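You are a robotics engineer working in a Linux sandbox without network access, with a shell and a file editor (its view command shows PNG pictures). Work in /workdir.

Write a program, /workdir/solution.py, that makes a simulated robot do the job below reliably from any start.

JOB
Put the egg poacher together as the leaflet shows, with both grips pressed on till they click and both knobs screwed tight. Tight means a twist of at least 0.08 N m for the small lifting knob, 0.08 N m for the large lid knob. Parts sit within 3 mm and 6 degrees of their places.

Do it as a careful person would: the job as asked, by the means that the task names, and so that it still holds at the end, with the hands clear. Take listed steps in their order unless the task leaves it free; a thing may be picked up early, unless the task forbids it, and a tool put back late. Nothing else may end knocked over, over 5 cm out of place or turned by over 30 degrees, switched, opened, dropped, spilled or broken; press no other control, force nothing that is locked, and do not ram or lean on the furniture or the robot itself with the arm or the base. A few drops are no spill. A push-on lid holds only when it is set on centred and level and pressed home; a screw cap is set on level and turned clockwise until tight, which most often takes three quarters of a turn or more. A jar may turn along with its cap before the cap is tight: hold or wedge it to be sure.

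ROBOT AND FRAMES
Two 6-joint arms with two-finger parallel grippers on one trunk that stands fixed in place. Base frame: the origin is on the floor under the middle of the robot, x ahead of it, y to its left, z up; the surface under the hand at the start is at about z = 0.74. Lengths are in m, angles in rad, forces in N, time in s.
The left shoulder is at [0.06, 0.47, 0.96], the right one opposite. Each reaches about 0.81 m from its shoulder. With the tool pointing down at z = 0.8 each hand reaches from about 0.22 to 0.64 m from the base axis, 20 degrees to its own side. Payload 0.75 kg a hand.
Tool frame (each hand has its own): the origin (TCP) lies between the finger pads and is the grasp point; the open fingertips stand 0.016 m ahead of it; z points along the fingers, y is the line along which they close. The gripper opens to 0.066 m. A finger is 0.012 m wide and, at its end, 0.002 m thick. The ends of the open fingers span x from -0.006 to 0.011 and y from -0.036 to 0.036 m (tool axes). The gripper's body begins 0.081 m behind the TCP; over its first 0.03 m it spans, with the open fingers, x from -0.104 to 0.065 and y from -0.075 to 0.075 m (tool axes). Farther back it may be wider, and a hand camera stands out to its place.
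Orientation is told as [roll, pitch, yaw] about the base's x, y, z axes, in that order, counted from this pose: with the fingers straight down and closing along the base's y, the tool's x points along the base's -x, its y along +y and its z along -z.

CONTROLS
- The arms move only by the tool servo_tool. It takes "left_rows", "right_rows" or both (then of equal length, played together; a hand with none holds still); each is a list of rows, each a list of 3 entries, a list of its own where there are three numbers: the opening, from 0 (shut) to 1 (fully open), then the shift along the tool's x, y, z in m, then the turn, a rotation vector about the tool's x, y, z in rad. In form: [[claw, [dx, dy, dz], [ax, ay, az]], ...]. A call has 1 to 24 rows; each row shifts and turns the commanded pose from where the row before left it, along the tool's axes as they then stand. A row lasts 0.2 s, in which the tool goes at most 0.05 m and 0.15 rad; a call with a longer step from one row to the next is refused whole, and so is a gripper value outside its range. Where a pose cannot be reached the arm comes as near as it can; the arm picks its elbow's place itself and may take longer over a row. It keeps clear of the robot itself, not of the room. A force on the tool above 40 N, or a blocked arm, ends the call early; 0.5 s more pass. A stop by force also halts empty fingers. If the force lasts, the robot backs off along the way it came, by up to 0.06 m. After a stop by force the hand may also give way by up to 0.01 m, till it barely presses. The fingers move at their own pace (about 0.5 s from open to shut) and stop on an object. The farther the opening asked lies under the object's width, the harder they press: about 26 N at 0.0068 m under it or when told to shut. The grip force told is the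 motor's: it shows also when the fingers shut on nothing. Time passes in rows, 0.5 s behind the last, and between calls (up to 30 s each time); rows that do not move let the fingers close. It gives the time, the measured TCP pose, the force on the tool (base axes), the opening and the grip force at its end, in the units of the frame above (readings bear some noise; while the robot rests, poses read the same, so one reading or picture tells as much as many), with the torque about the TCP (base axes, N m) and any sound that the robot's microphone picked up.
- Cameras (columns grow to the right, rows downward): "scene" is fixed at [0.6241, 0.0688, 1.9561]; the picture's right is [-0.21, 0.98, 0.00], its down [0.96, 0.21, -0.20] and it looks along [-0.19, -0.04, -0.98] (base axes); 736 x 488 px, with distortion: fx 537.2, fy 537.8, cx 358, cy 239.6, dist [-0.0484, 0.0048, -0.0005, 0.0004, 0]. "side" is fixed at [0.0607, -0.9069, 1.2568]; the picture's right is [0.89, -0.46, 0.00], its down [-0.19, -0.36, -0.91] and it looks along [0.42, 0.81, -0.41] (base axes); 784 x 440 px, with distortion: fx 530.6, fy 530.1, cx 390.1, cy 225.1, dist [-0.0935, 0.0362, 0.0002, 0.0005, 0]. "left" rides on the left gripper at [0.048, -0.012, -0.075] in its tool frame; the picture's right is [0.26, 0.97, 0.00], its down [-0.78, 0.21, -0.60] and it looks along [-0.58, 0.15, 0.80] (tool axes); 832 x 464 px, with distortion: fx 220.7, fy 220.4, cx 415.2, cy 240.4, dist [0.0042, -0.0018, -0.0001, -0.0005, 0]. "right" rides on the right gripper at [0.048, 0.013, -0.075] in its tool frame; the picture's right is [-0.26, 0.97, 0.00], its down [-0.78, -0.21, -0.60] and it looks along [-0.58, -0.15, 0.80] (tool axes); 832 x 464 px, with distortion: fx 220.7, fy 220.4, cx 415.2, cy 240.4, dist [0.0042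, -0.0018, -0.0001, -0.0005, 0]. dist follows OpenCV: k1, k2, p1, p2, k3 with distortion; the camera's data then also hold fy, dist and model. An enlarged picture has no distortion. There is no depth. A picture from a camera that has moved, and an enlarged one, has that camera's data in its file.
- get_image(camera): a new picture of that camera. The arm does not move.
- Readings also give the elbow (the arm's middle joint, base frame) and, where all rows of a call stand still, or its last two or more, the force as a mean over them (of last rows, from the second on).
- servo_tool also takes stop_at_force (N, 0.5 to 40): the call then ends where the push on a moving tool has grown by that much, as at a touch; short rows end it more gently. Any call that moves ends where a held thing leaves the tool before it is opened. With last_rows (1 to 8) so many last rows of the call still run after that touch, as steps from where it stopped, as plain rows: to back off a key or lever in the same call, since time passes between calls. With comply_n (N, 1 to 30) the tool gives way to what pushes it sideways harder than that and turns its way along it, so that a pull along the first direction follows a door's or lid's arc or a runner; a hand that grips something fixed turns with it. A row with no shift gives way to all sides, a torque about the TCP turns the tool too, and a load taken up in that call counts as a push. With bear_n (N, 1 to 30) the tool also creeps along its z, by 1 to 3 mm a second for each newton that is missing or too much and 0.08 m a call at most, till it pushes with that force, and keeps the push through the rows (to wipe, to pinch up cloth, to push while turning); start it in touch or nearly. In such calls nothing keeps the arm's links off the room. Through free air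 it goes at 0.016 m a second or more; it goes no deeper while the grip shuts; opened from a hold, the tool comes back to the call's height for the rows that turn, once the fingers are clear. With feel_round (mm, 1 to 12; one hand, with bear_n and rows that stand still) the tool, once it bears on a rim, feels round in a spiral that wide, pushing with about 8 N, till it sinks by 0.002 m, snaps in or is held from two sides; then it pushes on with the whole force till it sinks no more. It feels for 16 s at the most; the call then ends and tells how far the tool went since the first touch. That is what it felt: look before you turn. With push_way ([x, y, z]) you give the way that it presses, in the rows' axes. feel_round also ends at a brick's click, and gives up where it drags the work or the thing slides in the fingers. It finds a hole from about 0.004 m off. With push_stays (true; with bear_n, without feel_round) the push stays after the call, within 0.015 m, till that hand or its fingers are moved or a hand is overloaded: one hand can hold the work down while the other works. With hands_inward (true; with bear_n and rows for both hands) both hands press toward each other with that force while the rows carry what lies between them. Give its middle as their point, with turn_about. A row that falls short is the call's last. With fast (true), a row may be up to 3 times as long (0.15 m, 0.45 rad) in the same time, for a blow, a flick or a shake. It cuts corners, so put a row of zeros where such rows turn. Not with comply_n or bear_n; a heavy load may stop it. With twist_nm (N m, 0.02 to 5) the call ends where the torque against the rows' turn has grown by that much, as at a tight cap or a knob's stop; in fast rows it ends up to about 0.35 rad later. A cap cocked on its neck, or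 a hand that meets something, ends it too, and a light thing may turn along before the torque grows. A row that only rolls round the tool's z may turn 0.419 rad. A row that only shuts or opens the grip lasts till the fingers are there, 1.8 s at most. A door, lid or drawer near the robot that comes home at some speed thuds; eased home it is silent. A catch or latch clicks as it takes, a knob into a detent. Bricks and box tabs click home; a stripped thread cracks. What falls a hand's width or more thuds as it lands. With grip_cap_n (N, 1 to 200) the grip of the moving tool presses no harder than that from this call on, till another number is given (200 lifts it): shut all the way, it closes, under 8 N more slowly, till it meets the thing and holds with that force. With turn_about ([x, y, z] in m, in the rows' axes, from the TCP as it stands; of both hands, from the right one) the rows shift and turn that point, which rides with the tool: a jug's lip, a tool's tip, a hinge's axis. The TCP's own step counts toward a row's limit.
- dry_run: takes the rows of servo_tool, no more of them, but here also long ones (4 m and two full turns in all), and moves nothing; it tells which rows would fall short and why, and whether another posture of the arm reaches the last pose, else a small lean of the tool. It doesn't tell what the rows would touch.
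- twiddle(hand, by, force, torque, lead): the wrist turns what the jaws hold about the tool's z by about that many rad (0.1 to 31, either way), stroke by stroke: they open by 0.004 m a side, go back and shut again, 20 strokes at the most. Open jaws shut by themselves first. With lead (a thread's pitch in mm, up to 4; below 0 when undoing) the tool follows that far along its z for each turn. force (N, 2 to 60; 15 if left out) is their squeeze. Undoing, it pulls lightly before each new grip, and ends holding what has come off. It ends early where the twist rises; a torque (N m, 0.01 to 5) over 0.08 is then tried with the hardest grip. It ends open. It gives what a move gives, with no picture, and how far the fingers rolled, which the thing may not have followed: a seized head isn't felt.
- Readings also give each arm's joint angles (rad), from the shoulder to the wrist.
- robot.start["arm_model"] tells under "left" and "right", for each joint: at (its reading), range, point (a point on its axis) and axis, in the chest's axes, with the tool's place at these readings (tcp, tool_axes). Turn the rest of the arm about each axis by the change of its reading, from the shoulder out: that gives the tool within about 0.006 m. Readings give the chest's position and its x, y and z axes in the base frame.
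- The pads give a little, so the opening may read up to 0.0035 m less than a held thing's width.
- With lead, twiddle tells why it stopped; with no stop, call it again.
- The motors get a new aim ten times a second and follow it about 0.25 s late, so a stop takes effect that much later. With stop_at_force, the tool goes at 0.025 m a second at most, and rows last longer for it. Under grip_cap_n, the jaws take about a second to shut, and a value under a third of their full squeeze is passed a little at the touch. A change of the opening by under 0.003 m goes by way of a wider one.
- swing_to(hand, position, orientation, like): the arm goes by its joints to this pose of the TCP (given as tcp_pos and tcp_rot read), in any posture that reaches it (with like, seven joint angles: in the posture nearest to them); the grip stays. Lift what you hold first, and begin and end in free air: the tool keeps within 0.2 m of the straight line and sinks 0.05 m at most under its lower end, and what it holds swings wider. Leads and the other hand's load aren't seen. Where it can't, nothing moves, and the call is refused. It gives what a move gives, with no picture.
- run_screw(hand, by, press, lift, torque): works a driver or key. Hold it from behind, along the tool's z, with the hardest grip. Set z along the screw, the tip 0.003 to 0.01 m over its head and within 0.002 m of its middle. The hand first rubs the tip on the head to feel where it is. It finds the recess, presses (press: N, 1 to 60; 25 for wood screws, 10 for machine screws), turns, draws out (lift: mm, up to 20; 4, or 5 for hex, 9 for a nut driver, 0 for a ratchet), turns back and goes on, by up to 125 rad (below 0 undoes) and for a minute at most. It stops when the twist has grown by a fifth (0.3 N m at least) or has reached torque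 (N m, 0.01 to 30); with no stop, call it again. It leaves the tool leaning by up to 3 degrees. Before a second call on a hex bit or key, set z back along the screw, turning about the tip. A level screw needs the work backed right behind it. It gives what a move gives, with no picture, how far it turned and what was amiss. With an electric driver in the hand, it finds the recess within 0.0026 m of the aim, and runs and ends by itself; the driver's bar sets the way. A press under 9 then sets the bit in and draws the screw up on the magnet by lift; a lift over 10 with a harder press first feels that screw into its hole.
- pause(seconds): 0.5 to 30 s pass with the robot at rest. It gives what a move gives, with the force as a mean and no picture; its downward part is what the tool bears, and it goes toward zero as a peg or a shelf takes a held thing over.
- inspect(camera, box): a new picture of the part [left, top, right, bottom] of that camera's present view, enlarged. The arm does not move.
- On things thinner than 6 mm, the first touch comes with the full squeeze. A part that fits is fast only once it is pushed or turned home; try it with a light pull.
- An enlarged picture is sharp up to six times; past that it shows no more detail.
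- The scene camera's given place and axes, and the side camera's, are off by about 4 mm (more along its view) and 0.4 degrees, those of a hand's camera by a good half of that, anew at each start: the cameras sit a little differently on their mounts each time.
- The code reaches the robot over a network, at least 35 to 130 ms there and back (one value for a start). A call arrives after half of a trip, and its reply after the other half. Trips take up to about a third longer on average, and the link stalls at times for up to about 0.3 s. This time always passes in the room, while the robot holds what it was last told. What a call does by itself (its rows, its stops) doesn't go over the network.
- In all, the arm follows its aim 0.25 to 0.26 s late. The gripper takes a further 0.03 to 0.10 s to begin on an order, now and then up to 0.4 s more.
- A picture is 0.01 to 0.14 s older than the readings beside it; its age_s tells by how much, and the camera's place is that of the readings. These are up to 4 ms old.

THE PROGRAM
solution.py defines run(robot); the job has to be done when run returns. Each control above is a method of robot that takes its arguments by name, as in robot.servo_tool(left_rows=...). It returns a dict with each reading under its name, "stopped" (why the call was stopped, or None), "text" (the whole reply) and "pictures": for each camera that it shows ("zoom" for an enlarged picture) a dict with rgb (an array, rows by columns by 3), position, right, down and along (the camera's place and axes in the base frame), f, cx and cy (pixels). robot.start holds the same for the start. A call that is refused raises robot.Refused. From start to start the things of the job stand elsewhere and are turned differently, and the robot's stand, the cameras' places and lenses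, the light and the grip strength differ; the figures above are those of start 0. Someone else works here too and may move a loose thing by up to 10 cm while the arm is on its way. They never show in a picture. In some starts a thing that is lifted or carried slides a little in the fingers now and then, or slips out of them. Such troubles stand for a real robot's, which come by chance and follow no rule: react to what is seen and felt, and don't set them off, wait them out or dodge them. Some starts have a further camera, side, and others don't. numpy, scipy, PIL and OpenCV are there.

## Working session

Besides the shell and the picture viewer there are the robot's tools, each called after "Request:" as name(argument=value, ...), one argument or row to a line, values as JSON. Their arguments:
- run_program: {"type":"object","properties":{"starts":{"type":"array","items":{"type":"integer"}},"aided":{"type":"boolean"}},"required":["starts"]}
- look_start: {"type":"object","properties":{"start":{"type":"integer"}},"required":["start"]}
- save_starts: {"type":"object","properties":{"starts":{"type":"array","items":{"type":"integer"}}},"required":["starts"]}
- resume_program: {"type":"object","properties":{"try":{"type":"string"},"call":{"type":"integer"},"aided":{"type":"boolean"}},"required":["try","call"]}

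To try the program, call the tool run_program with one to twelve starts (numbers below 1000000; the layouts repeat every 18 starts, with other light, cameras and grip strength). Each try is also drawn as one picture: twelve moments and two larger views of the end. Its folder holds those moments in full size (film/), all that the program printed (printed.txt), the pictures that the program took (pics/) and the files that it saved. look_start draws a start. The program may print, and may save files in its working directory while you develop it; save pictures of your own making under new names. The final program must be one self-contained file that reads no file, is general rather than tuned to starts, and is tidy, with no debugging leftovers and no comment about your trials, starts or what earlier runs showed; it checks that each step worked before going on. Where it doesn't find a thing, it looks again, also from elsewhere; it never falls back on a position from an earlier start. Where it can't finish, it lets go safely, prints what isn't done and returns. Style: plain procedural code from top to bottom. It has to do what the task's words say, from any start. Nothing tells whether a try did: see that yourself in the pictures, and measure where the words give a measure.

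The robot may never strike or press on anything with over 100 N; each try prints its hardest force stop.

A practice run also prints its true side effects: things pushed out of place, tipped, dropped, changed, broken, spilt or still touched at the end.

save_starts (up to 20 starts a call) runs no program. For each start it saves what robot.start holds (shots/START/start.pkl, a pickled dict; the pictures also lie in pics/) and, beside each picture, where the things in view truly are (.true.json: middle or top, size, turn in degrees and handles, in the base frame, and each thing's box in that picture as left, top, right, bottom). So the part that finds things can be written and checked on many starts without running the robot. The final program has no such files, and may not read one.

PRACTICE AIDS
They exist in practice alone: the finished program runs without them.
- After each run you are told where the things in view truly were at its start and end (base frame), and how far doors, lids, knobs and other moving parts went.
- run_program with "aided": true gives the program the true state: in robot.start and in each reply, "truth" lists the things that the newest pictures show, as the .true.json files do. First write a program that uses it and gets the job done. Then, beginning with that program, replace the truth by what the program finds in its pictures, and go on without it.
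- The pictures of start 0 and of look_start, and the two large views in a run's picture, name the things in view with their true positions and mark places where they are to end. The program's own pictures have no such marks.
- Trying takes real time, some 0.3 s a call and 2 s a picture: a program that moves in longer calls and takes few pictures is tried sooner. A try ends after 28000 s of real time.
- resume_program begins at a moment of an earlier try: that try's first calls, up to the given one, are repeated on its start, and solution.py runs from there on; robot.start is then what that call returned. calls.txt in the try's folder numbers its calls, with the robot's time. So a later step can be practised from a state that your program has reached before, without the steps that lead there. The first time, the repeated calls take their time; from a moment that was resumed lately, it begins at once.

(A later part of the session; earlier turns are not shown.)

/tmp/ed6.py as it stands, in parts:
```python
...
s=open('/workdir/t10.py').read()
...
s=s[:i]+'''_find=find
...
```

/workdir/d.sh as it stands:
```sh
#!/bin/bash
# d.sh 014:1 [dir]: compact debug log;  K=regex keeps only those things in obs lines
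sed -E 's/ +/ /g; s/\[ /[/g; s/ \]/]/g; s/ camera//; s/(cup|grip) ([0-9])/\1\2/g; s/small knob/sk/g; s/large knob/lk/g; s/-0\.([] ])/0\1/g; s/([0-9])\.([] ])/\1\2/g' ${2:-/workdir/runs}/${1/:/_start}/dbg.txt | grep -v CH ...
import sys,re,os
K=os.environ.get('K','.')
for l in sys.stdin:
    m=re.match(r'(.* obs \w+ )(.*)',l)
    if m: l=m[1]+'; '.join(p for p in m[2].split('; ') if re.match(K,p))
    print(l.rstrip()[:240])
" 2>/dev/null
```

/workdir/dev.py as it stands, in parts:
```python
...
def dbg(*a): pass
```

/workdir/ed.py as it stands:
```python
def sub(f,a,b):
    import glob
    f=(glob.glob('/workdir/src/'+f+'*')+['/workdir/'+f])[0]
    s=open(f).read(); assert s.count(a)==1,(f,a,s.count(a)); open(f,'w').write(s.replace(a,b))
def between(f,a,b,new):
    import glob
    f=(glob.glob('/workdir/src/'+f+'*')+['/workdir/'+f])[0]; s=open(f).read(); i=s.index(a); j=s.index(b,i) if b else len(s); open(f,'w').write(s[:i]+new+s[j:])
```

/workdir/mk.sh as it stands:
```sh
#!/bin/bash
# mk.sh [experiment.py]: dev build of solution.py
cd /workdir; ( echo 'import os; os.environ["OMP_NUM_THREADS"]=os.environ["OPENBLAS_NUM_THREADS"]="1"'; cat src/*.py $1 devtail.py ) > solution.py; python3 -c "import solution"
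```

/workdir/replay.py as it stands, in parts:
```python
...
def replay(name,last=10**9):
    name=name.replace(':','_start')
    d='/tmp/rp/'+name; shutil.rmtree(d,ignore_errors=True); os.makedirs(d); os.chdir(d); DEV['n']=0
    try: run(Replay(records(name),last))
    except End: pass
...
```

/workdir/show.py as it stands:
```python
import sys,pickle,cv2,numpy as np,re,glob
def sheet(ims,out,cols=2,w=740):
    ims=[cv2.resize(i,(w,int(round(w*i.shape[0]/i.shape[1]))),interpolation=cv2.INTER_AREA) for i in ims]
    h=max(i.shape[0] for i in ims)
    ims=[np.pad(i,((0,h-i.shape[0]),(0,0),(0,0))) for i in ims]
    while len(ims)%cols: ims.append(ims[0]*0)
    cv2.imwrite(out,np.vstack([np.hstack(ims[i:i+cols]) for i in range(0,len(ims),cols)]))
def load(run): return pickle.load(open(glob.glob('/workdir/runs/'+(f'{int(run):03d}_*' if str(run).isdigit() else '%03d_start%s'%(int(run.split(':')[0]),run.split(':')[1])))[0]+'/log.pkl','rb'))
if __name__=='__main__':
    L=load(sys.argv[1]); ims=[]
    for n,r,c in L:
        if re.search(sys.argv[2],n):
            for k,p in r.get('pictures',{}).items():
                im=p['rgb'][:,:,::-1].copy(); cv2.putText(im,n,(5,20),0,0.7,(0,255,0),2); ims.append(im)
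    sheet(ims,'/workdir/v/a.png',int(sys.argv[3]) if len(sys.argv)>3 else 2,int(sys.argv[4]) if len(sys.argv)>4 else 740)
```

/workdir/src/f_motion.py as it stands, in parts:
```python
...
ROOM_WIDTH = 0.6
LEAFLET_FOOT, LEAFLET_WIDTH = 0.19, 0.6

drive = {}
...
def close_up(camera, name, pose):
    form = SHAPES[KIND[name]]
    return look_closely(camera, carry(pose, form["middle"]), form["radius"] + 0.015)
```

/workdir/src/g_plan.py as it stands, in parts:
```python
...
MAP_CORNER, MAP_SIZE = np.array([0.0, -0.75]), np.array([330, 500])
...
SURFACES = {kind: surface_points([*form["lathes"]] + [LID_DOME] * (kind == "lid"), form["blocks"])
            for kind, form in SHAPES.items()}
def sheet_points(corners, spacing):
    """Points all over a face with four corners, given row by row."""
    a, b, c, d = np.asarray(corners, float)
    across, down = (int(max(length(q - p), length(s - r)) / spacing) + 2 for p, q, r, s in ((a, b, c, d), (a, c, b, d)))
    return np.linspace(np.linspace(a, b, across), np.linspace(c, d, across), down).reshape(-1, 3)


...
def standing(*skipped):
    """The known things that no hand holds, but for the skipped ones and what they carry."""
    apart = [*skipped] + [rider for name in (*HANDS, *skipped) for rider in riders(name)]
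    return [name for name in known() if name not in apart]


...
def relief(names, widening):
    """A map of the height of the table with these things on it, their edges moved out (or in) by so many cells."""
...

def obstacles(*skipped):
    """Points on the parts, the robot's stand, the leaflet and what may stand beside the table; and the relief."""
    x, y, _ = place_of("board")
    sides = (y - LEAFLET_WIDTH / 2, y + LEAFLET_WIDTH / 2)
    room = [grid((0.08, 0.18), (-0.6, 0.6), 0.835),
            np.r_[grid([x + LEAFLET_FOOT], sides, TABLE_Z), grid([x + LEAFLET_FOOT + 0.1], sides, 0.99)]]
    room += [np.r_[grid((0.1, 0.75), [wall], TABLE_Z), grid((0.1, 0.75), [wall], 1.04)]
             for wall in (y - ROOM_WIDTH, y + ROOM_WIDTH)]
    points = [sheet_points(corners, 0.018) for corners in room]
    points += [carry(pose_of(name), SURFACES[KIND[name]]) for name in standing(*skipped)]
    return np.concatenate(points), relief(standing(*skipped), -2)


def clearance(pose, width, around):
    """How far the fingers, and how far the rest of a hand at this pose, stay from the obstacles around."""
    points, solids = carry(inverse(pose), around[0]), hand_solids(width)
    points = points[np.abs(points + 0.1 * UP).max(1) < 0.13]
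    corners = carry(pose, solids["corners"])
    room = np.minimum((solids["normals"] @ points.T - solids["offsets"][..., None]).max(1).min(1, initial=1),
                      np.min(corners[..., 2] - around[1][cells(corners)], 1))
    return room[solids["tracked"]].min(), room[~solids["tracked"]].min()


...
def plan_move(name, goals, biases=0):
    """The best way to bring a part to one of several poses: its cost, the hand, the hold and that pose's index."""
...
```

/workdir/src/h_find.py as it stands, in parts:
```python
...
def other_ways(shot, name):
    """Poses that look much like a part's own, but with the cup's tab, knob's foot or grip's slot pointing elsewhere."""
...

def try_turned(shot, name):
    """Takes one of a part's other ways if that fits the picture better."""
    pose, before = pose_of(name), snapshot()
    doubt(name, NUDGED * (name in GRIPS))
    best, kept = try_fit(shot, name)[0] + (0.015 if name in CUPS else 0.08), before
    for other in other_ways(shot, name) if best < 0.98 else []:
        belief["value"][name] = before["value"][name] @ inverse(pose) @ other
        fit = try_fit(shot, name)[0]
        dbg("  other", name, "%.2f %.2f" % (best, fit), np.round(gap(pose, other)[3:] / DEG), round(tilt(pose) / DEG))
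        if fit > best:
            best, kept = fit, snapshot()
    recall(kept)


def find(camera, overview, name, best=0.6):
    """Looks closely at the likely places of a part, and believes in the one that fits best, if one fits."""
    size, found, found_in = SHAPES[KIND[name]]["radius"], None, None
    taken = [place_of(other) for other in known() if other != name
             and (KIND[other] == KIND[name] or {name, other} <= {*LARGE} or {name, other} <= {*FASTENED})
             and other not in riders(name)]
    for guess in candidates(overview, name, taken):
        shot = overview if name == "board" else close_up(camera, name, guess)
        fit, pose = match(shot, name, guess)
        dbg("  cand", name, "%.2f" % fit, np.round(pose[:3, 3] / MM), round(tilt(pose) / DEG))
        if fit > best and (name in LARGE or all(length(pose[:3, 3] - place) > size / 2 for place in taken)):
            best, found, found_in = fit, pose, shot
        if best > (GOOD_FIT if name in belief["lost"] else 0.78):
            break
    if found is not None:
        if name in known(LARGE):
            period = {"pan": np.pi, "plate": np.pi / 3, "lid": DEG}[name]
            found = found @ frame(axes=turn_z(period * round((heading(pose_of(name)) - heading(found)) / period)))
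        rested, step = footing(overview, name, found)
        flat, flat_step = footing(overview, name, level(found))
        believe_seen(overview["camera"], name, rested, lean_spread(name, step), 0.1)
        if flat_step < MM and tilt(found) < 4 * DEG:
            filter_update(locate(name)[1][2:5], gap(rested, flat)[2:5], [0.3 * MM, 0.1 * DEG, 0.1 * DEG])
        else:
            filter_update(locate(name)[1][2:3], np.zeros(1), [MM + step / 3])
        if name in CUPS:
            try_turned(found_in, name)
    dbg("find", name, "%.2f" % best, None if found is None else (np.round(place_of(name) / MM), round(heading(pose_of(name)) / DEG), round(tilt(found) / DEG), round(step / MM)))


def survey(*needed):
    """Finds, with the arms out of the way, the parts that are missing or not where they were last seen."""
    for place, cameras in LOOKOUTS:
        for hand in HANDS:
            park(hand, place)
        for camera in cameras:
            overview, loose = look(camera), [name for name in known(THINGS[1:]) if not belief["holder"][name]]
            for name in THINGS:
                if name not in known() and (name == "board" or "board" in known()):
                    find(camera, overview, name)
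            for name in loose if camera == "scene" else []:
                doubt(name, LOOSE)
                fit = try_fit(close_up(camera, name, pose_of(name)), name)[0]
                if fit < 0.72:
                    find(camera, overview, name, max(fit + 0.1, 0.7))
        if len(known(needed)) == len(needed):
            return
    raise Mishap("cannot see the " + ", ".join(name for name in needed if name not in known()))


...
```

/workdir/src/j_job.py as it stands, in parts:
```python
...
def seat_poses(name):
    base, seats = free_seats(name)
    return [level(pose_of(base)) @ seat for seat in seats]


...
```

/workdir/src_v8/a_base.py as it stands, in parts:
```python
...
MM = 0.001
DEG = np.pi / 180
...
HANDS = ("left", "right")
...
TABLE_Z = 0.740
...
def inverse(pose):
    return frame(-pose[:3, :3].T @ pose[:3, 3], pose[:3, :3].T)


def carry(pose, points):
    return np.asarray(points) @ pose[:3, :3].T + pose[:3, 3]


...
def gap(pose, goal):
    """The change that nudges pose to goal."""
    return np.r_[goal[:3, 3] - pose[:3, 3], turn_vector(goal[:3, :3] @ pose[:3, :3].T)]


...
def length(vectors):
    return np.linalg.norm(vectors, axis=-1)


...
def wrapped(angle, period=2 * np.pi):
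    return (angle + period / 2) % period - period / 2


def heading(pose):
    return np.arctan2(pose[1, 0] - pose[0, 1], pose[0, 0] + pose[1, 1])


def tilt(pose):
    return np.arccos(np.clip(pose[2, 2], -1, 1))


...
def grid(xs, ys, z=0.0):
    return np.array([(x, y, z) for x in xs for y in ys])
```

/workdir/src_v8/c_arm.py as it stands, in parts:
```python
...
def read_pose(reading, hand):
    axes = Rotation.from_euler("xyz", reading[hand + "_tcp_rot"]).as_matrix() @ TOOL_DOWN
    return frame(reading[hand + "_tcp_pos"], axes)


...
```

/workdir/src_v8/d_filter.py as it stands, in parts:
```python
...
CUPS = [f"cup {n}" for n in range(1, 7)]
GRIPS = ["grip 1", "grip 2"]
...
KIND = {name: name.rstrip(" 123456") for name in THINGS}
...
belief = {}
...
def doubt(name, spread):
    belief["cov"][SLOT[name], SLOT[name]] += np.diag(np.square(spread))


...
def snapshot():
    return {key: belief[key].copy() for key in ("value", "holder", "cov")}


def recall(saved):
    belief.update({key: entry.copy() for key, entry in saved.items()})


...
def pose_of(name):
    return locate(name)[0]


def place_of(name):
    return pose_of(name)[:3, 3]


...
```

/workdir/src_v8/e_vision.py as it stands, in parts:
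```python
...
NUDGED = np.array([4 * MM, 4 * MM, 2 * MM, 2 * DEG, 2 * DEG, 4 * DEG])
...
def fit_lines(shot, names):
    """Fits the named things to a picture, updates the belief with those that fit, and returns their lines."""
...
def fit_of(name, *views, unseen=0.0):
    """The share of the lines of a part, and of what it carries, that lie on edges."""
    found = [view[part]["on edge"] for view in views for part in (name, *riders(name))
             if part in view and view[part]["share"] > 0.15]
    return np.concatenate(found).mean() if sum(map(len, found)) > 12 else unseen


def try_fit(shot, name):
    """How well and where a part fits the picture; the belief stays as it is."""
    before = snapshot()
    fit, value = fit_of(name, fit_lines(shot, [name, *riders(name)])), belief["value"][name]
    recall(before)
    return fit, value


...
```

```bash
cd /workdir && cat > /tmp/e5.py <<'E'
exec(open('/workdir/dev.py').read())
import pickle,sys,glob
np.set_printoptions(precision=3,suppress=True,linewidth=200)
P=sheet_points(grid((0.08, 0.18), (-0.6, 0.6), 0.835),0.006); H=np.zeros(MAP_SIZE)
out=[]
for d in sorted(glob.glob('/workdir/runs/030_*')+glob.glob('/workdir/runs/023_*')):
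    f=open(d+'/rec.pkl','rb'); i=-1; best=(9,)
    while True:
        try: n,kw,r=pickle.load(f); i+=1
        except Exception: break
        for h in HANDS:
            if h+'_rows' in kw:
                T=read_pose(r,h); c=clearance(T,0.04,(P,H))[1]
                if 'out of reach' in r['text']: print(d[-7:],i,c,T[:3,3],'x',T[:3,0],'z',T[:3,2],'wrist',T[:3,3]-0.2*T[:3,2],r[h+'_elbow'])
                best=min(best,(round(c,3),i))
    out.append((d.split('start')[1],*map(float,best)))
print(sorted(out,key=lambda x:x[1])[:8])
E
python3 /tmp/e5.py
cat > /tmp/ed7.py <<'E'
import sys; sys.path.insert(0,'/workdir')
from ed import *
between('h_','def try_turned(','def find(camera','''def tab_fit(name, view):
    """The share of the lines of a cup's tab that lie on edges; the less of it shows, the nearer to a half."""
    found = view[name]["on edge"][view[name]["points"][:, 2] > 30 * MM] if name in view else []
    return (np.sum(found) + 3) / (len(found) + 6)


def try_turned(shot, name):
    """Takes one of a part's other ways if that fits the picture better."""
    pose, before = pose_of(name), snapshot()
    measure, margin = (tab_fit, 0.2) if name in CUPS else (fit_of, 0.08)
    doubt(name, NUDGED * (name in GRIPS))
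    best, kept = try_fit(shot, name, measure)[0] + margin, before
    for other in other_ways(shot, name) if best < 0.98 else []:
        belief["value"][name] = before["value"][name] @ inverse(pose) @ other
        fit = try_fit(shot, name, measure)[0]
        dbg("  other", name, "%.2f %.2f" % (best, fit), np.round(gap(pose, other)[3:] / DEG), round(tilt(pose) / DEG))
        if fit > best:
            best, kept = fit, snapshot()
    recall(kept)


''')
sub('e_','def try_fit(shot, name):','def try_fit(shot, name, measure=fit_of):')
sub('e_','fit, value = fit_of(name, fit_lines(','fit, value = measure(name, fit_lines(')
E
python3 /tmp/ed7.py
cat > t11.py <<'E'
import json
def truth_cups(n):
    t=json.load(open(glob.glob('/workdir/shots/%d/**/*scene*.true.json'%(n%18),recursive=True)[0])); t=t if isinstance(t,list) else t.get('things',t)
    return [x for x in t if 'cup' in x['name'] and 'plate' not in x['name']]
_tt=try_turned
def try_turned(shot,name):
    if name in CUPS and not belief['holder'][name]:
        pose,before=pose_of(name),snapshot(); t=min(TC,key=lambda x:length(np.array(x['centre'][:2])-pose[:2,3])); R,W=[],[]
        for o in [pose]+other_ways(shot,name):
            belief['value'][name]=o; f,v=try_fit(shot,name,tab_fit); (R if abs(wrapped(heading(v)-t['yaw']*DEG))<5*DEG else W).append(f)
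        recall(before); RES.append((shot['camera'][0],max(R+[0]),max(W+[0])))
    _tt(shot,name)
for RUN in sys.argv[1].split(','):
    RES=[]; TC=truth_cups(int(RUN.split(':')[1])); replay(RUN,520)
    print(RUN,' '.join('%s%02d/%02d'%(c,100*a,100*b) for c,a,b in RES),flush=True)
E
(timeout 560 python3 replay.py 030:942139,023:47,030:900596 t11.py | grep '^0' > /tmp/a.txt &  timeout 560 python3 replay.py 030:483277,023:23,021:20 t11.py | grep '^0' > /tmp/b.txt; wait; cat /tmp/a.txt /tmp/b.txt)
```

```text
t483277 157 -0.0007295441507742528 [0.274 0.093 0.798] x [-0.858  0.02  -0.513] z [ 0.513 -0.021 -0.858] wrist [0.171 0.098 0.97 ] [0.1124, 0.2849, 1.1955]
t483277 183 0.012268679143080302 [0.275 0.094 0.77 ] x [-0.863  0.03  -0.505] z [ 0.504 -0.018 -0.863] wrist [0.174 0.097 0.943] [0.123, 0.2682, 1.1827]
[('483277', -0.001, 157.0), ('17270', 0.006, 208.0), ('40', 0.008, 456.0), ('37', 0.013, 86.0), ('24', 0.014, 45.0), ('942139', 0.014, 48.0), ('35', 0.015, 46.0), ('45', 0.016, 182.0)]
030:942139 s92/31 s90/29 s93/23 s90/39 s88/34 s85/39 l92/50 l91/58 l92/64 l90/70 l84/50 l95/54 s87/39 l85/50 l85/50 s87/36 l88/50 l90/55 s87/36 l95/54 l87/50 s87/36 l94/50 l87/50 s85/36 l94/50
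023:47 s91/36 s75/46 s65/32 s77/30 s77/30 s61/34
030:900596 s85/40 s89/22 s81/28 s85/30 s92/50 s67/32 l95/62 l92/65 l91/67 l91/68 l90/52 l95/58 r91/64 r92/60 r78/32 r88/50 r72/51 r81/35 s91/53 r89/50 r84/50
030:483277 s90/31 s84/39 s86/34 s88/45 s77/54 s93/27 l92/52 l94/57 l94/62 l92/57 l94/57 l95/55 r80/46 r50/54 s86/34 s00/62 r92/50 r81/50 s84/30
023:23 s85/32 s85/31 s86/34 s73/38 s75/46 s93/54 l91/61 l91/64 l94/35
021:20 s67/26 s89/45 s91/30 s71/24 s83/32 s85/53 s34/56 s00/60
```

```bash
cd /workdir && cat > /tmp/ed8.py <<'E'
import sys; sys.path.insert(0,'/workdir')
from ed import *
between('g_','def obstacles(','def clearance','''def obstacles(*skipped):
    """Points on the parts, the robot's stand, the leaflet and what may stand beside the table; and the relief."""
    x, y, _ = place_of("board")
    sides, walls = y + np.array([-0.5, 0.5]) * LEAFLET_WIDTH, (y - ROOM_WIDTH, y + ROOM_WIDTH)
    room = [grid((STAND_FRONT - 0.1, STAND_FRONT), walls, STAND_Z),
            np.r_[grid([STAND_FRONT], walls, TABLE_Z), grid([STAND_FRONT], walls, STAND_Z)],
            np.r_[grid([x + LEAFLET_FOOT], sides, TABLE_Z), grid([x + LEAFLET_FOOT + 0.1], sides, 0.99)]]
    room += [np.r_[grid((0.1, 0.75), [wall], TABLE_Z), grid((0.1, 0.75), [wall], 1.04)] for wall in walls]
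    points = [sheet_points(corners, 0.018) for corners in room]
    points += [carry(pose_of(name), SURFACES[KIND[name]]) for name in standing(*skipped)]
    return np.concatenate(points), relief(standing(*skipped), -2)


''')
sub('f_','LEAFLET_FOOT, LEAFLET_WIDTH = 0.19, 0.6\n','STAND_FRONT, STAND_Z = 0.183, 0.835\nLEAFLET_FOOT, LEAFLET_WIDTH = 0.19, 0.6\n')
sub('h_','''                fit = try_fit(close_up(camera, name, pose_of(name)), name)[0]
''','''                shot = close_up(camera, name, pose_of(name))
                if name in CUPS:
                    try_turned(shot, name)
                fit = try_fit(shot, name)[0]
''')
E
python3 /tmp/ed8.py; ./mk.sh; cat > /tmp/e6.py <<'E'
exec(open('/workdir/dev.py').read())
import pickle,sys,glob
def dbg(*a): pass
class R: pass
for d in ['030_start483277','030_start17270','023_start40','023_start45']:
  for ck,names in (('fit_knobsmallknob',['small knob']),('fit_cups',CUPS),('fit_knoblargeknob',['large knob'])):
    try: st=pickle.load(open('/workdir/runs/%s/ck_%s.pkl'%(d,ck),'rb'))
    except Exception: continue
    belief.update(st['belief']); drive.update(st['drive'])
    for n in names:
        c,h,hold,i=plan_move(n,seat_poses(n)); print(n[0]+n[-1],'%.2f'%place_of(n)[0],'%.1f'%c,h[0],'%.0f;'%(np.arctan2(-hold[2,0],-hold[2,2])/DEG),end=' ')
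  print()
E
python3 /tmp/e6.py; for s in 331495 190077; do K=grip2 ./d.sh 030:$s | grep -B6 -A4 'MISHAP the grip' | cut -c1-110; grep 'find grip 2' runs/030_start$s/dbg.txt | head -1; done
```

```text
sb 0.28 1.0 l 25; c1 0.34 1.1 l -15; c2 0.35 0.6 r -20; c3 0.44 0.7 r 5; c4 0.33 1.2 l 5; c5 0.31 1.2 r -10; c6 0.35 1.1 l -10; 
sb 0.28 1.0 l 20; c1 0.35 1.0 r 25; c2 0.35 0.2 l -5; c3 0.35 1.2 r -30; c4 0.34 0.2 l -5; c5 0.35 1.0 r 25; c6 0.35 0.2 l -5; lb 0.31 0.3 l 25; 
sb 0.36 0.9 r 40; c1 0.30 0.7 r -15; c2 0.30 0.8 r -10; c3 0.30 0.4 l 15; c4 0.30 0.3 l -10; c5 0.30 0.3 l -10; c6 0.30 0.3 l 5; lb 0.30 0.1 l 15; 
sb 0.30 0.6 l 25; c1 0.32 0.4 r -10; c2 0.33 0.7 l -15; c3 0.34 0.7 l -15; c4 0.34 0.5 r 5; c5 0.34 0.8 l -15; c6 0.34 0.4 r -10; lb 0.34 0.5 l 35; 
[74 103s] obs rightZ grip2 1.00/10
[75 103s] FACES [([-0.9, 0.5, 0.1], 0.03), ([0.0, -0.2, 1.0], 0.01), ([0.9, -0.5, -0.1], 0.02), ([0.0, -0.2, 1
[75 103s] PLAN grip2 right cost 0.3 pitch -20
[77 109s] obs right grip2 0.99/10
[78 109s] obs rightZ grip2 1.00/10
[80 110s] obs right grip2 0.07/10
[80 110s] MISHAP the grip2 is not where it was
[89 118s] cand grip2 1.00 [326 -495 742] 0
[89 118s] find grip2 1.00 (array([326., -496., 739]), -42, 0, 0)
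[97 118s] VIEW grip2 right cost 0.2 [0.29 -0.41 0.83]
[100 127s] obs right grip2 1.00/10 d[0.9 0.5 0.1 0 0 0.1]
[8 6s] find grip 2 0.92 (array([ 356., -455.,  748.]), -29, 14, 0)
[127 168s] other grip2 0.81 0.72 [-88 11 -16] 24
[127 168s] obs leftZ grip2 0.59/10 d[0.4 -0.4 1.1 -1.8 -0.4 -1]
[128 168s] VIEW grip2 left cost 0.3 [0.38 0.47 0.85]
[131 175s] obs left grip2 0.36/10
[132 175s] other grip2 0.88 0.69 [-88 12 -17] 26
[132 175s] obs leftZ grip2 0.48/10
[132 175s] MISHAP the grip2 is not where it was
[137 183s] cand grip2 0.98 [376 414 749] 12
[137 183s] find grip2 0.98 (array([376., 412., 753]), -90, 12, 1)
[148 183s] VIEW grip2 left cost 0.3 [0.37 0.48 0.84]
[151 196s] obs left grip2 0.99/10 d[-0.5 0.5 -0.4 1.7 0.5 0.8]
[8 6s] find grip 2 0.98 (array([354., 517., 752.]), 99, 89, 0)
```

```bash
cd /workdir && ./mk.sh; cp -r src src_v9
```

```text
(no output)
```

Request:
run_program(
  starts=[165508,730742,730175,526542,151263,157792,693247,704845,836619,420995,393266,5786],
)

```text
start 165508: the program ran to its end; ended at 961 s after 677 calls; force stops 0; side effects: none; picture: runs/031_start165508/film.png
truly, at the start (base frame, m): poaching pan middle [0.511, 0.002, 0.784], turned -91.0 degrees; cup plate middle [0.571, 0.297, 0.764], turned 91.0 degrees; poaching cup middle [0.394, 0.501, 0.764], turned -113.0 degrees; poaching cup middle [0.342, 0.22, 0.776], turned 89.0 degrees; poaching cup middle [0.34, 0.12, 0.776], turned 89.0 degrees; poaching cup middle [0.336, -0.11, 0.776], turned -91.0 degrees; poaching cup middle [0.335, -0.21, 0.776], turned -91.0 degrees; poaching cup middle [0.305, -0.311, 0.776], turned 112.0 degrees; poacher lid middle [0.537, -0.337, 0.787], turned -179.0 degrees; pan grip middle [0.37, 0.388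, 0.763], turned -177.0 degrees; pan grip middle [0.29, -0.434, 0.763], turned -93.0 degrees; small lifting knob middle [0.355, 0.303, 0.765], turned 158.0 degrees; large lid knob middle [0.336, -0.031, 0.766], turned -91.0 degrees; long beech board middle [0.466, 0.003, 0.746], turned -91.0 degrees
truly, at the end (base frame, m): poaching pan middle [0.494, 0.008, 0.784], turned -91.0 degrees; cup plate middle [0.495, 0.009, 0.811], turned -90.0 degrees; poaching cup middle [0.533, 0.074, 0.799], turned 59.0 degrees; poaching cup middle [0.458, 0.075, 0.799], turned 120.0 degrees; poaching cup middle [0.57, 0.008, 0.799], turned 0.0 degrees; poaching cup middle [0.456, -0.056, 0.799], turned -120.0 degrees; poaching cup middle [0.532, -0.058, 0.799], turned -61.0 degrees; poaching cup middle [0.418, 0.011, 0.799], turned 179.0 degrees; poacher lid middle [0.494, 0.009, 0.844], turned 128.0 degrees; pan grip middle [0.496, 0.158, 0.814], turned -91.0 degrees; pan grip middle [0.493, -0.142, 0.814], turned 89.0 degrees; small lifting knob middle [0.495, 0.009, 0.827], turned 84.0 degrees; large lid knob middle [0.494, 0.009, 0.884], turned -99.0 degrees; long beech board middle [0.466, 0.003, 0.746], turned -91.0 degrees
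The poacher is put together.

start 730742: the program ran to its end; ended at 499 s after 376 calls; force stops 1, the hardest at 40 N; side effects: poacher cup0 on the floor; poacher grip1 is still touched; poacher cup1 is still touched; picture: runs/031_start730742/film.png
truly, at the start (base frame, m): poaching pan middle [0.565, 0.025, 0.784], turned -90.0 degrees; cup plate middle [0.628, 0.394, 0.764], turned -13.0 degrees; poaching cup middle [0.392, 0.34, 0.776], turned 90.0 degrees; poaching cup middle [0.392, 0.24, 0.776], turned 90.0 degrees; poaching cup middle [0.354, 0.15, 0.776], turned -77.0 degrees; poaching cup middle [0.392, -0.09, 0.776], turned -90.0 degrees; poaching cup middle [0.392, -0.19, 0.776], turned -90.0 degrees; poaching cup middle [0.373, -0.282, 0.776], turned 111.0 degrees; poacher lid middle [0.594, -0.294, 0.787], turned -171.0 degrees; pan grip middle [0.446, 0.433, 0.763], turned -158.0 degrees; pan grip middle [0.37, -0.476, 0.751], turned 85.0 degrees; small lifting knob middle [0.335, 0.036, 0.753], turned 165.0 degrees; large lid knob middle [0.39, -0.011, 0.766], turned -90.0 degrees; long beech board middle [0.52, 0.025, 0.746], turned -90.0 degrees
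truly, at the end (base frame, m): poaching pan middle [0.432, 0.364, 0.786], turned -60.0 degrees; cup plate middle [0.642, 0.412, 0.764], turned -18.0 degrees; poaching cup middle [-0.025, 0.496, 0.024], turned 146.0 degrees; poaching cup middle [0.164, 0.07, 0.075], turned 1.0 degrees; poaching cup middle [0.366, 0.111, 0.776], turned -72.0 degrees; poaching cup middle [0.392, -0.09, 0.776], turned -90.0 degrees; poaching cup middle [0.382, -0.186, 0.776], turned -83.0 degrees; poaching cup middle [0.373, -0.282, 0.776], turned 111.0 degrees; poacher lid middle [0.507, -0.511, 0.782], turned -168.0 degrees; pan grip middle [0.5, 0.472, 0.763], turned -127.0 degrees; pan grip middle [0.506, 0.233, 0.815], turned -60.0 degrees; small lifting knob middle [0.335, 0.036, 0.753], turned 165.0 degrees; large lid knob middle [0.39, -0.011, 0.766], turned -90.0 degrees; long beech board middle [0.52, 0.025, 0.746], turned -90.0 degrees; egg poacher leaflet middle [0.876, 0.014, 0.873], turned -86.0 degrees
Trying again: the grip 2 is not where it was.
Trying again: stopped in row 23 (right hand): the held thing left the tool; the commanded pose is now the measured one.
Trying again: the pan is not where it was.
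Trying again: the grip 2 is not where it was.
Trying again: the grip 2 is not where it was.
Trying again: the grip 2 is not where it was.
Trying again: the grip 2 is not where it was.
Trying again: the grip 2 is not where it was.
Trying again: the grip 2 is not where it was.
Stopped: the pan is not where it should be. Not done: pressing on the second grip, laying in the cup plate, screwing on the lifting knob, setting in the cups, putting on the lid, screwing on the lid knob, the last check.
The left hand is not clear: stopped in row 7 (left hand): the force on the tool passed its limit at 40 N (the readings are from after the stop); the commanded pose is now the measured one.

start 730175: the program ran to its end; ended at 1013 s after 685 calls; force stops 0; side effects: none; picture: runs/031_start730175/film.png
truly, at the start (base frame, m): poaching pan middle [0.565, 0.075, 0.784], turned -90.0 degrees; cup plate middle [0.595, 0.424, 0.764], turned 87.0 degrees; poaching cup middle [0.378, 0.458, 0.776], turned 151.0 degrees; poaching cup middle [0.378, 0.292, 0.776], turned 56.0 degrees; poaching cup middle [0.353, 0.148, 0.776], turned -88.0 degrees; poaching cup middle [0.392, -0.04, 0.776], turned -90.0 degrees; poaching cup middle [0.382, -0.25, 0.776], turned -17.0 degrees; poaching cup middle [0.355, -0.401, 0.764], turned 0.0 degrees; poacher lid middle [0.614, -0.295, 0.787], turned 173.0 degrees; pan grip middle [0.427, 0.563, 0.751], turned 7.0 degrees; pan grip middle [0.42, -0.167, 0.763], turned 112.0 degrees; small lifting knob middle [0.329, 0.08, 0.753], turned -102.0 degrees; large lid knob middle [0.39, 0.039, 0.766], turned -90.0 degrees; long beech board middle [0.52, 0.075, 0.746], turned -90.0 degrees
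truly, at the end (base frame, m): poaching pan middle [0.555, 0.027, 0.784], turned -85.0 degrees; cup plate middle [0.555, 0.028, 0.811], turned -85.0 degrees; poaching cup middle [0.63, 0.035, 0.799], turned 5.0 degrees; poaching cup middle [0.587, 0.096, 0.799], turned 67.0 degrees; poaching cup middle [0.513, 0.09, 0.799], turned 124.0 degrees; poaching cup middle [0.598, -0.034, 0.799], turned -56.0 degrees; poaching cup middle [0.482, 0.022, 0.799], turned -175.0 degrees; poaching cup middle [0.523, -0.041, 0.799], turned -115.0 degrees; poacher lid middle [0.554, 0.028, 0.844], turned 124.0 degrees; pan grip middle [0.542, 0.176, 0.814], turned -86.0 degrees; pan grip middle [0.568, -0.123, 0.814], turned 95.0 degrees; small lifting knob middle [0.555, 0.028, 0.827], turned 113.0 degrees; large lid knob middle [0.554, 0.028, 0.884], turned -164.0 degrees; long beech board middle [0.52, 0.075, 0.746], turned -90.0 degrees
The poacher is put together.

start 526542: the program ran to its end; ended at 1000 s after 699 calls; force stops 0; side effects: none; picture: runs/031_start526542/film.png
truly, at the start (base frame, m): poaching pan middle [0.515, 0.025, 0.784], turned -90.0 degrees; cup plate middle [0.55, 0.379, 0.764], turned 155.0 degrees; poaching cup middle [0.319, 0.347, 0.776], turned 101.0 degrees; poaching cup middle [0.327, 0.245, 0.776], turned -21.0 degrees; poaching cup middle [0.342, 0.14, 0.776], turned 90.0 degrees; poaching cup middle [0.342, -0.09, 0.776], turned -90.0 degrees; poaching cup middle [0.342, -0.19, 0.776], turned -90.0 degrees; poaching cup middle [0.312, -0.307, 0.776], turned 56.0 degrees; poacher lid middle [0.515, -0.293, 0.787], turned -90.0 degrees; pan grip middle [0.274, 0.466, 0.753], turned -69.0 degrees; pan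 grip middle [0.336, -0.412, 0.763], turned 14.0 degrees; small lifting knob middle [0.34, 0.061, 0.765], turned -90.0 degrees; large lid knob middle [0.34, -0.011, 0.766], turned -90.0 degrees; long beech board middle [0.47, 0.025, 0.746], turned -90.0 degrees
truly, at the end (base frame, m): poaching pan middle [0.505, 0.025, 0.784], turned -89.0 degrees; cup plate middle [0.505, 0.025, 0.811], turned 90.0 degrees; poaching cup middle [0.542, 0.091, 0.799], turned 62.0 degrees; poaching cup middle [0.581, 0.026, 0.799], turned 0.0 degrees; poaching cup middle [0.468, 0.091, 0.799], turned 119.0 degrees; poaching cup middle [0.542, -0.04, 0.799], turned -60.0 degrees; poaching cup middle [0.429, 0.025, 0.799], turned 178.0 degrees; poaching cup middle [0.468, -0.04, 0.799], turned -120.0 degrees; poacher lid middle [0.504, 0.026, 0.844], turned -155.0 degrees; pan grip middle [0.503, 0.175, 0.814], turned -89.0 degrees; pan grip middle [0.506, -0.125, 0.814], turned 91.0 degrees; small lifting knob middle [0.505, 0.025, 0.827], turned 150.0 degrees; large lid knob middle [0.504, 0.026, 0.884], turned -152.0 degrees; long beech board middle [0.47, 0.025, 0.746], turned -90.0 degrees
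The poacher is put together.

start 151263: the program ran to its end; ended at 1062 s after 734 calls; force stops 0; side effects: none; picture: runs/031_start151263/film.png
truly, at the start (base frame, m): poaching pan middle [0.51, 0.019, 0.784], turned -90.0 degrees; cup plate middle [0.539, 0.341, 0.764], turned -18.0 degrees; poaching cup middle [0.321, 0.34, 0.776], turned -19.0 degrees; poaching cup middle [0.339, 0.235, 0.776], turned 90.0 degrees; poaching cup middle [0.338, 0.135, 0.776], turned 90.0 degrees; poaching cup middle [0.337, -0.095, 0.776], turned -90.0 degrees; poaching cup middle [0.319, -0.194, 0.776], turned -1.0 degrees; poaching cup middle [0.335, -0.295, 0.776], turned -90.0 degrees; poacher lid middle [0.552, -0.375, 0.786], turned 159.0 degrees; pan grip middle [0.309, 0.502, 0.753], turned 105.0 degrees; pan grip middle [0.309, -0.407, 0.763], turned -169.0 degrees; small lifting knob middle [0.301, 0.066, 0.765], turned -82.0 degrees; large lid knob middle [0.335, -0.016, 0.766], turned -90.0 degrees; long beech board middle [0.465, 0.02, 0.746], turned -90.0 degrees
truly, at the end (base frame, m): poaching pan middle [0.502, 0.02, 0.784], turned -91.0 degrees; cup plate middle [0.502, 0.02, 0.811], turned -151.0 degrees; poaching cup middle [0.577, 0.019, 0.799], turned -2.0 degrees; poaching cup middle [0.542, 0.085, 0.799], turned 58.0 degrees; poaching cup middle [0.467, 0.089, 0.799], turned 119.0 degrees; poaching cup middle [0.463, -0.044, 0.799], turned -121.0 degrees; poaching cup middle [0.537, -0.045, 0.799], turned -61.0 degrees; poaching cup middle [0.426, 0.022, 0.799], turned 179.0 degrees; poacher lid middle [0.502, 0.022, 0.844], turned -57.0 degrees; pan grip middle [0.505, 0.17, 0.814], turned 89.0 degrees;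 pan grip middle [0.5, -0.13, 0.814], turned -91.0 degrees; small lifting knob middle [0.502, 0.02, 0.827], turned 171.0 degrees; large lid knob middle [0.502, 0.022, 0.884], turned -124.0 degrees; long beech board middle [0.465, 0.02, 0.746], turned -90.0 degrees
Trying again: the small knob is not where it was.
Trying again: stopped in row 20 (right hand): the held thing left the tool; the commanded pose is now the measured one.
The poacher is put together.

start 157792: the program ran to its end; ended at 898 s after 601 calls; force stops 0; side effects: none; picture: runs/031_start157792/film.png
truly, at the start (base frame, m): poaching pan middle [0.473, 0.077, 0.784], turned -90.0 degrees; cup plate middle [0.475, 0.392, 0.764], turned -90.0 degrees; poaching cup middle [0.299, 0.392, 0.776], turned 90.0 degrees; poaching cup middle [0.299, 0.292, 0.776], turned 90.0 degrees; poaching cup middle [0.3, 0.192, 0.776], turned 90.0 degrees; poaching cup middle [0.3, -0.038, 0.776], turned -90.0 degrees; poaching cup middle [0.3, -0.138, 0.776], turned -90.0 degrees; poaching cup middle [0.3, -0.238, 0.776], turned -90.0 degrees; poacher lid middle [0.547, -0.298, 0.785], turned -91.0 degrees; pan grip middle [0.307, 0.522, 0.763], turned -60.0 degrees; pan grip middle [0.363, -0.402, 0.758], turned -165.0 degrees; small lifting knob middle [0.365, -0.151, 0.765], turned -115.0 degrees; large lid knob middle [0.298, 0.041, 0.766], turned -90.0 degrees; long beech board middle [0.428, 0.077, 0.746], turned -90.0 degrees; egg poacher leaflet middle [0.757, 0.066, 0.873], turned -98.0 degrees
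truly, at the end (base frame, m): poaching pan middle [0.469, 0.08, 0.784], turned -90.0 degrees; cup plate middle [0.47, 0.081, 0.811], turned -150.0 degrees; poaching cup middle [0.507, 0.146, 0.799], turned 60.0 degrees; poaching cup middle [0.394, 0.081, 0.799], turned -180.0 degrees; poaching cup middle [0.545, 0.081, 0.799], turned 1.0 degrees; poaching cup middle [0.431, 0.015, 0.799], turned -120.0 degrees; poaching cup middle [0.507, 0.016, 0.799], turned -60.0 degrees; poaching cup middle [0.431, 0.146, 0.799], turned 121.0 degrees; poacher lid middle [0.468, 0.081, 0.844], turned -96.0 degrees; pan grip middle [0.468, 0.23, 0.814], turned 90.0 degrees; pan grip middle [0.469, -0.07, 0.814], turned -90.0 degrees; small lifting knob middle [0.47, 0.081, 0.827], turned 111.0 degrees; large lid knob middle [0.468, 0.081, 0.884], turned -122.0 degrees; long beech board middle [0.428, 0.077, 0.746], turned -90.0 degrees
Trying again: the grip 2 is not where it was.
The poacher is put together.

start 693247: the program ran to its end; ended at 1042 s after 758 calls; force stops 0; side effects: none; picture: runs/031_start693247/film.png
truly, at the start (base frame, m): poaching pan middle [0.523, 0.018, 0.784], turned -88.0 degrees; cup plate middle [0.544, 0.419, 0.764], turned 77.0 degrees; poaching cup middle [0.329, 0.386, 0.776], turned -119.0 degrees; poaching cup middle [0.342, 0.227, 0.776], turned 92.0 degrees; poaching cup middle [0.346, 0.127, 0.776], turned 92.0 degrees; poaching cup middle [0.307, 0.011, 0.776], turned 86.0 degrees; poaching cup middle [0.439, -0.21, 0.776], turned 102.0 degrees; poaching cup middle [0.348, -0.288, 0.776], turned 16.0 degrees; poacher lid middle [0.557, -0.395, 0.787], turned -84.0 degrees; pan grip middle [0.313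, 0.513, 0.751], turned -99.0 degrees; pan grip middle [0.333, -0.461, 0.758], turned -177.0 degrees; small lifting knob middle [0.284, 0.099, 0.753], turned 110.0 degrees; large lid knob middle [0.383, -0.372, 0.766], turned 96.0 degrees; long beech board middle [0.478, 0.017, 0.746], turned -88.0 degrees
truly, at the end (base frame, m): poaching pan middle [0.512, 0.024, 0.784], turned -87.0 degrees; cup plate middle [0.512, 0.024, 0.811], turned -88.0 degrees; poaching cup middle [0.587, 0.027, 0.799], turned 3.0 degrees; poaching cup middle [0.548, 0.09, 0.799], turned 62.0 degrees; poaching cup middle [0.553, -0.04, 0.799], turned -57.0 degrees; poaching cup middle [0.476, -0.043, 0.799], turned -118.0 degrees; poaching cup middle [0.471, 0.087, 0.799], turned 122.0 degrees; poaching cup middle [0.437, 0.022, 0.799], turned -178.0 degrees; poacher lid middle [0.512, 0.025, 0.844], turned -98.0 degrees; pan grip middle [0.505, 0.173, 0.814], turned 92.0 degrees; pan grip middle [0.52, -0.126, 0.814], turned -87.0 degrees; small lifting knob middle [0.512, 0.024, 0.827], turned -142.0 degrees; large lid knob middle [0.512, 0.025, 0.884], turned 42.0 degrees; long beech board middle [0.478, 0.017, 0.746], turned -88.0 degrees
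The poacher is put together.

start 704845: the program ran to its end; ended at 921 s after 624 calls; force stops 0; side effects: none; picture: runs/031_start704845/film.png
truly, at the start (base frame, m): poaching pan middle [0.508, 0.005, 0.784], turned -90.0 degrees; cup plate middle [0.483, 0.431, 0.764], turned 87.0 degrees; poaching cup middle [0.298, 0.341, 0.776], turned 153.0 degrees; poaching cup middle [0.336, 0.222, 0.776], turned 90.0 degrees; poaching cup middle [0.336, 0.122, 0.776], turned 90.0 degrees; poaching cup middle [0.334, -0.108, 0.776], turned -90.0 degrees; poaching cup middle [0.333, -0.208, 0.776], turned -90.0 degrees; poaching cup middle [0.332, -0.308, 0.776], turned -90.0 degrees; poacher lid middle [0.538, -0.396, 0.787], turned -20.0 degrees; pan grip middle [0.31, 0.437, 0.763], turned 13.0 degrees; pan grip middle [0.272, -0.474, 0.751], turned -174.0 degrees; small lifting knob middle [0.316, 0.021, 0.765], turned 178.0 degrees; large lid knob middle [0.332, -0.029, 0.766], turned -90.0 degrees; long beech board middle [0.463, 0.006, 0.746], turned -90.0 degrees
truly, at the end (base frame, m): poaching pan middle [0.504, 0.002, 0.784], turned -90.0 degrees; cup plate middle [0.504, 0.002, 0.811], turned 29.0 degrees; poaching cup middle [0.469, 0.07, 0.799], turned 120.0 degrees; poaching cup middle [0.543, 0.068, 0.799], turned 59.0 degrees; poaching cup middle [0.58, 0.001, 0.799], turned -1.0 degrees; poaching cup middle [0.466, -0.062, 0.799], turned -121.0 degrees; poaching cup middle [0.539, -0.064, 0.799], turned -61.0 degrees; poaching cup middle [0.429, 0.004, 0.799], turned 178.0 degrees; poacher lid middle [0.503, 0.003, 0.844], turned -38.0 degrees; pan grip middle [0.504, 0.152, 0.814], turned -91.0 degrees;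 pan grip middle [0.503, -0.148, 0.814], turned -90.0 degrees; small lifting knob middle [0.504, 0.002, 0.827], turned 88.0 degrees; large lid knob middle [0.503, 0.003, 0.884], turned -74.0 degrees; long beech board middle [0.463, 0.006, 0.746], turned -90.0 degrees
Trying again: the grip 2 is not where it was.
The poacher is put together.

start 836619: the program ran to its end; ended at 1025 s after 722 calls; force stops 0; side effects: none; picture: runs/031_start836619/film.png
truly, at the start (base frame, m): poaching pan middle [0.565, 0.025, 0.784], turned -90.0 degrees; cup plate middle [0.592, 0.437, 0.764], turned -178.0 degrees; poaching cup middle [0.392, 0.304, 0.776], turned -61.0 degrees; poaching cup middle [0.519, 0.26, 0.776], turned -98.0 degrees; poaching cup middle [0.358, 0.177, 0.776], turned 126.0 degrees; poaching cup middle [0.392, -0.09, 0.776], turned -90.0 degrees; poaching cup middle [0.371, -0.197, 0.776], turned -30.0 degrees; poaching cup middle [0.392, -0.29, 0.776], turned -90.0 degrees; poacher lid middle [0.605, -0.347, 0.787], turned -101.0 degrees; pan grip middle [0.356, 0.497, 0.753], turned -59.0 degrees; pan grip middle [0.373, -0.447, 0.758], turned -60.0 degrees; small lifting knob middle [0.618, 0.225, 0.765], turned -92.0 degrees; large lid knob middle [0.354, -0.005, 0.766], turned 14.0 degrees; long beech board middle [0.52, 0.025, 0.746], turned -90.0 degrees
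truly, at the end (base frame, m): poaching pan middle [0.552, 0.029, 0.784], turned -89.0 degrees; cup plate middle [0.551, 0.03, 0.811], turned 90.0 degrees; poaching cup middle [0.589, 0.096, 0.799], turned 61.0 degrees; poaching cup middle [0.513, 0.095, 0.799], turned 122.0 degrees; poaching cup middle [0.626, 0.031, 0.799], turned 0.0 degrees; poaching cup middle [0.476, 0.03, 0.799], turned 180.0 degrees; poaching cup middle [0.514, -0.036, 0.799], turned -120.0 degrees; poaching cup middle [0.589, -0.035, 0.799], turned -60.0 degrees; poacher lid middle [0.553, 0.029, 0.844], turned -107.0 degrees; pan grip middle [0.549, 0.179, 0.814], turned -89.0 degrees; pan grip middle [0.555, -0.121, 0.814], turned 91.0 degrees; small lifting knob middle [0.551, 0.03, 0.827], turned -167.0 degrees; large lid knob middle [0.553, 0.029, 0.884], turned -21.0 degrees
The poacher is put together.

start 420995: the program ran to its end; ended at 937 s after 625 calls; force stops 0; side effects: none; picture: runs/031_start420995/film.png
truly, at the start (base frame, m): poaching pan middle [0.528, 0.006, 0.784], turned -89.0 degrees; cup plate middle [0.561, 0.317, 0.764], turned -9.0 degrees; poaching cup middle [0.351, 0.319, 0.776], turned 91.0 degrees; poaching cup middle [0.329, 0.217, 0.776], turned -32.0 degrees; poaching cup middle [0.354, 0.119, 0.776], turned 91.0 degrees; poaching cup middle [0.356, -0.111, 0.776], turned -89.0 degrees; poaching cup middle [0.329, -0.483, 0.764], turned -123.0 degrees; poaching cup middle [0.358, -0.311, 0.776], turned -89.0 degrees; poacher lid middle [0.578, -0.343, 0.787], turned 7.0 degrees; pan grip middle [0.338, 0.424, 0.763], turned 137.0 degrees; pan grip middle [0.326, -0.198, 0.763], turned 3.0 degrees; small lifting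 knob middle [0.352, 0.04, 0.765], turned -89.0 degrees; large lid knob middle [0.33, -0.032, 0.766], turned -59.0 degrees; long beech board middle [0.483, 0.005, 0.746], turned -89.0 degrees
truly, at the end (base frame, m): poaching pan middle [0.515, 0.007, 0.784], turned -89.0 degrees; cup plate middle [0.515, 0.008, 0.811], turned -149.0 degrees; poaching cup middle [0.477, 0.073, 0.799], turned 121.0 degrees; poaching cup middle [0.59, 0.009, 0.799], turned 1.0 degrees; poaching cup middle [0.551, 0.074, 0.799], turned 61.0 degrees; poaching cup middle [0.477, -0.058, 0.799], turned -120.0 degrees; poaching cup middle [0.553, -0.055, 0.799], turned -59.0 degrees; poaching cup middle [0.439, 0.007, 0.799], turned -179.0 degrees; poacher lid middle [0.514, 0.009, 0.844], turned 46.0 degrees; pan grip middle [0.512, 0.157, 0.814], turned -89.0 degrees; pan grip middle [0.519, -0.143, 0.814], turned -88.0 degrees; small lifting knob middle [0.515, 0.008, 0.827], turned 152.0 degrees; large lid knob middle [0.514, 0.009, 0.884], turned -69.0 degrees
The poacher is put together.

start 393266: the program ran to its end; ended at 979 s after 699 calls; force stops 0; side effects: none; picture: runs/031_start393266/film.png
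truly, at the start (base frame, m): poaching pan middle [0.554, 0.006, 0.784], turned 82.0 degrees; cup plate middle [0.562, 0.35, 0.764], turned 94.0 degrees; poaching cup middle [0.319, 0.497, 0.764], turned -32.0 degrees; poaching cup middle [0.335, 0.214, 0.776], turned 92.0 degrees; poaching cup middle [0.338, 0.114, 0.776], turned 92.0 degrees; poaching cup middle [0.349, -0.071, 0.776], turned 165.0 degrees; poaching cup middle [0.347, -0.216, 0.776], turned -88.0 degrees; poaching cup middle [0.35, -0.316, 0.776], turned -88.0 degrees; poacher lid middle [0.581, -0.385, 0.786], turned 116.0 degrees; pan grip middle [0.391, 0.383, 0.763], turned 55.0 degrees; pan grip middle [0.327, -0.431, 0.763], turned -33.0 degrees; small lifting knob middle [0.344, 0.293, 0.765], turned 74.0 degrees; large lid knob middle [0.319, 0.029, 0.766], turned 58.0 degrees; long beech board middle [0.469, 0.002, 0.746], turned -88.0 degrees
truly, at the end (base frame, m): poaching pan middle [0.546, 0.01, 0.784], turned 82.0 degrees; cup plate middle [0.546, 0.009, 0.811], turned 22.0 degrees; poaching cup middle [0.592, 0.069, 0.799], turned 52.0 degrees; poaching cup middle [0.518, 0.079, 0.799], turned 112.0 degrees; poaching cup middle [0.621, 0.0, 0.799], turned -7.0 degrees; poaching cup middle [0.575, -0.061, 0.799], turned -67.0 degrees; poaching cup middle [0.5, -0.051, 0.799], turned -128.0 degrees; poaching cup middle [0.471, 0.02, 0.799], turned 172.0 degrees; poacher lid middle [0.545, 0.011, 0.844], turned 139.0 degrees; pan grip middle [0.566, 0.158, 0.814], turned -98.0 degrees; pan grip middle [0.526, -0.139, 0.814], turned 83.0 degrees; small lifting knob middle [0.546, 0.009, 0.827], turned 51.0 degrees; large lid knob middle [0.545, 0.011, 0.884], turned -12.0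 degrees; long beech board middle [0.469, 0.003, 0.746], turned -88.0 degrees
Trying again: the cup 3 is not where it was.
The poacher is put together.

start 5786: the program ran to its end; ended at 958 s after 661 calls; force stops 0; side effects: none; picture: runs/031_start5786/film.png
truly, at the start (base frame, m): poaching pan middle [0.524, 0.062, 0.784], turned -90.0 degrees; cup plate middle [0.599, 0.44, 0.764], turned 86.0 degrees; poaching cup middle [0.351, 0.377, 0.776], turned 90.0 degrees; poaching cup middle [0.337, 0.276, 0.776], turned 106.0 degrees; poaching cup middle [0.351, 0.177, 0.776], turned 90.0 degrees; poaching cup middle [0.351, -0.053, 0.776], turned -90.0 degrees; poaching cup middle [0.351, -0.153, 0.776], turned -90.0 degrees; poaching cup middle [0.351, -0.253, 0.776], turned -90.0 degrees; poacher lid middle [0.529, -0.309, 0.787], turned -1.0 degrees; pan grip middle [0.377, 0.487, 0.763], turned 178.0 degrees; pan grip middle [0.313, -0.406, 0.759], turned 131.0 degrees; small lifting knob middle [0.278, -0.066, 0.753], turned 89.0 degrees; large lid knob middle [0.312, 0.042, 0.766], turned 43.0 degrees; long beech board middle [0.479, 0.062, 0.746], turned -90.0 degrees
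truly, at the end (base frame, m): poaching pan middle [0.515, 0.066, 0.784], turned -90.0 degrees; cup plate middle [0.515, 0.066, 0.811], turned -91.0 degrees; poaching cup middle [0.478, 0.132, 0.799], turned 120.0 degrees; poaching cup middle [0.554, 0.13, 0.799], turned 58.0 degrees; poaching cup middle [0.59, 0.066, 0.799], turned -1.0 degrees; poaching cup middle [0.44, 0.069, 0.799], turned 179.0 degrees; poaching cup middle [0.477, 0.001, 0.799], turned -121.0 degrees; poaching cup middle [0.552, 0.0, 0.799], turned -61.0 degrees; poacher lid middle [0.514, 0.065, 0.844], turned 69.0 degrees; pan grip middle [0.516, 0.216, 0.814], turned -91.0 degrees; pan grip middle [0.514, -0.084, 0.814], turned -90.0 degrees; small lifting knob middle [0.515, 0.066, 0.827], turned 43.0 degrees; large lid knob middle [0.514, 0.065, 0.884], turned 2.0 degrees; long beech board middle [0.479, 0.062, 0.746], turned -90.0 degrees
Trying again: the cup 3 is not where it was.
The poacher is put together.
```

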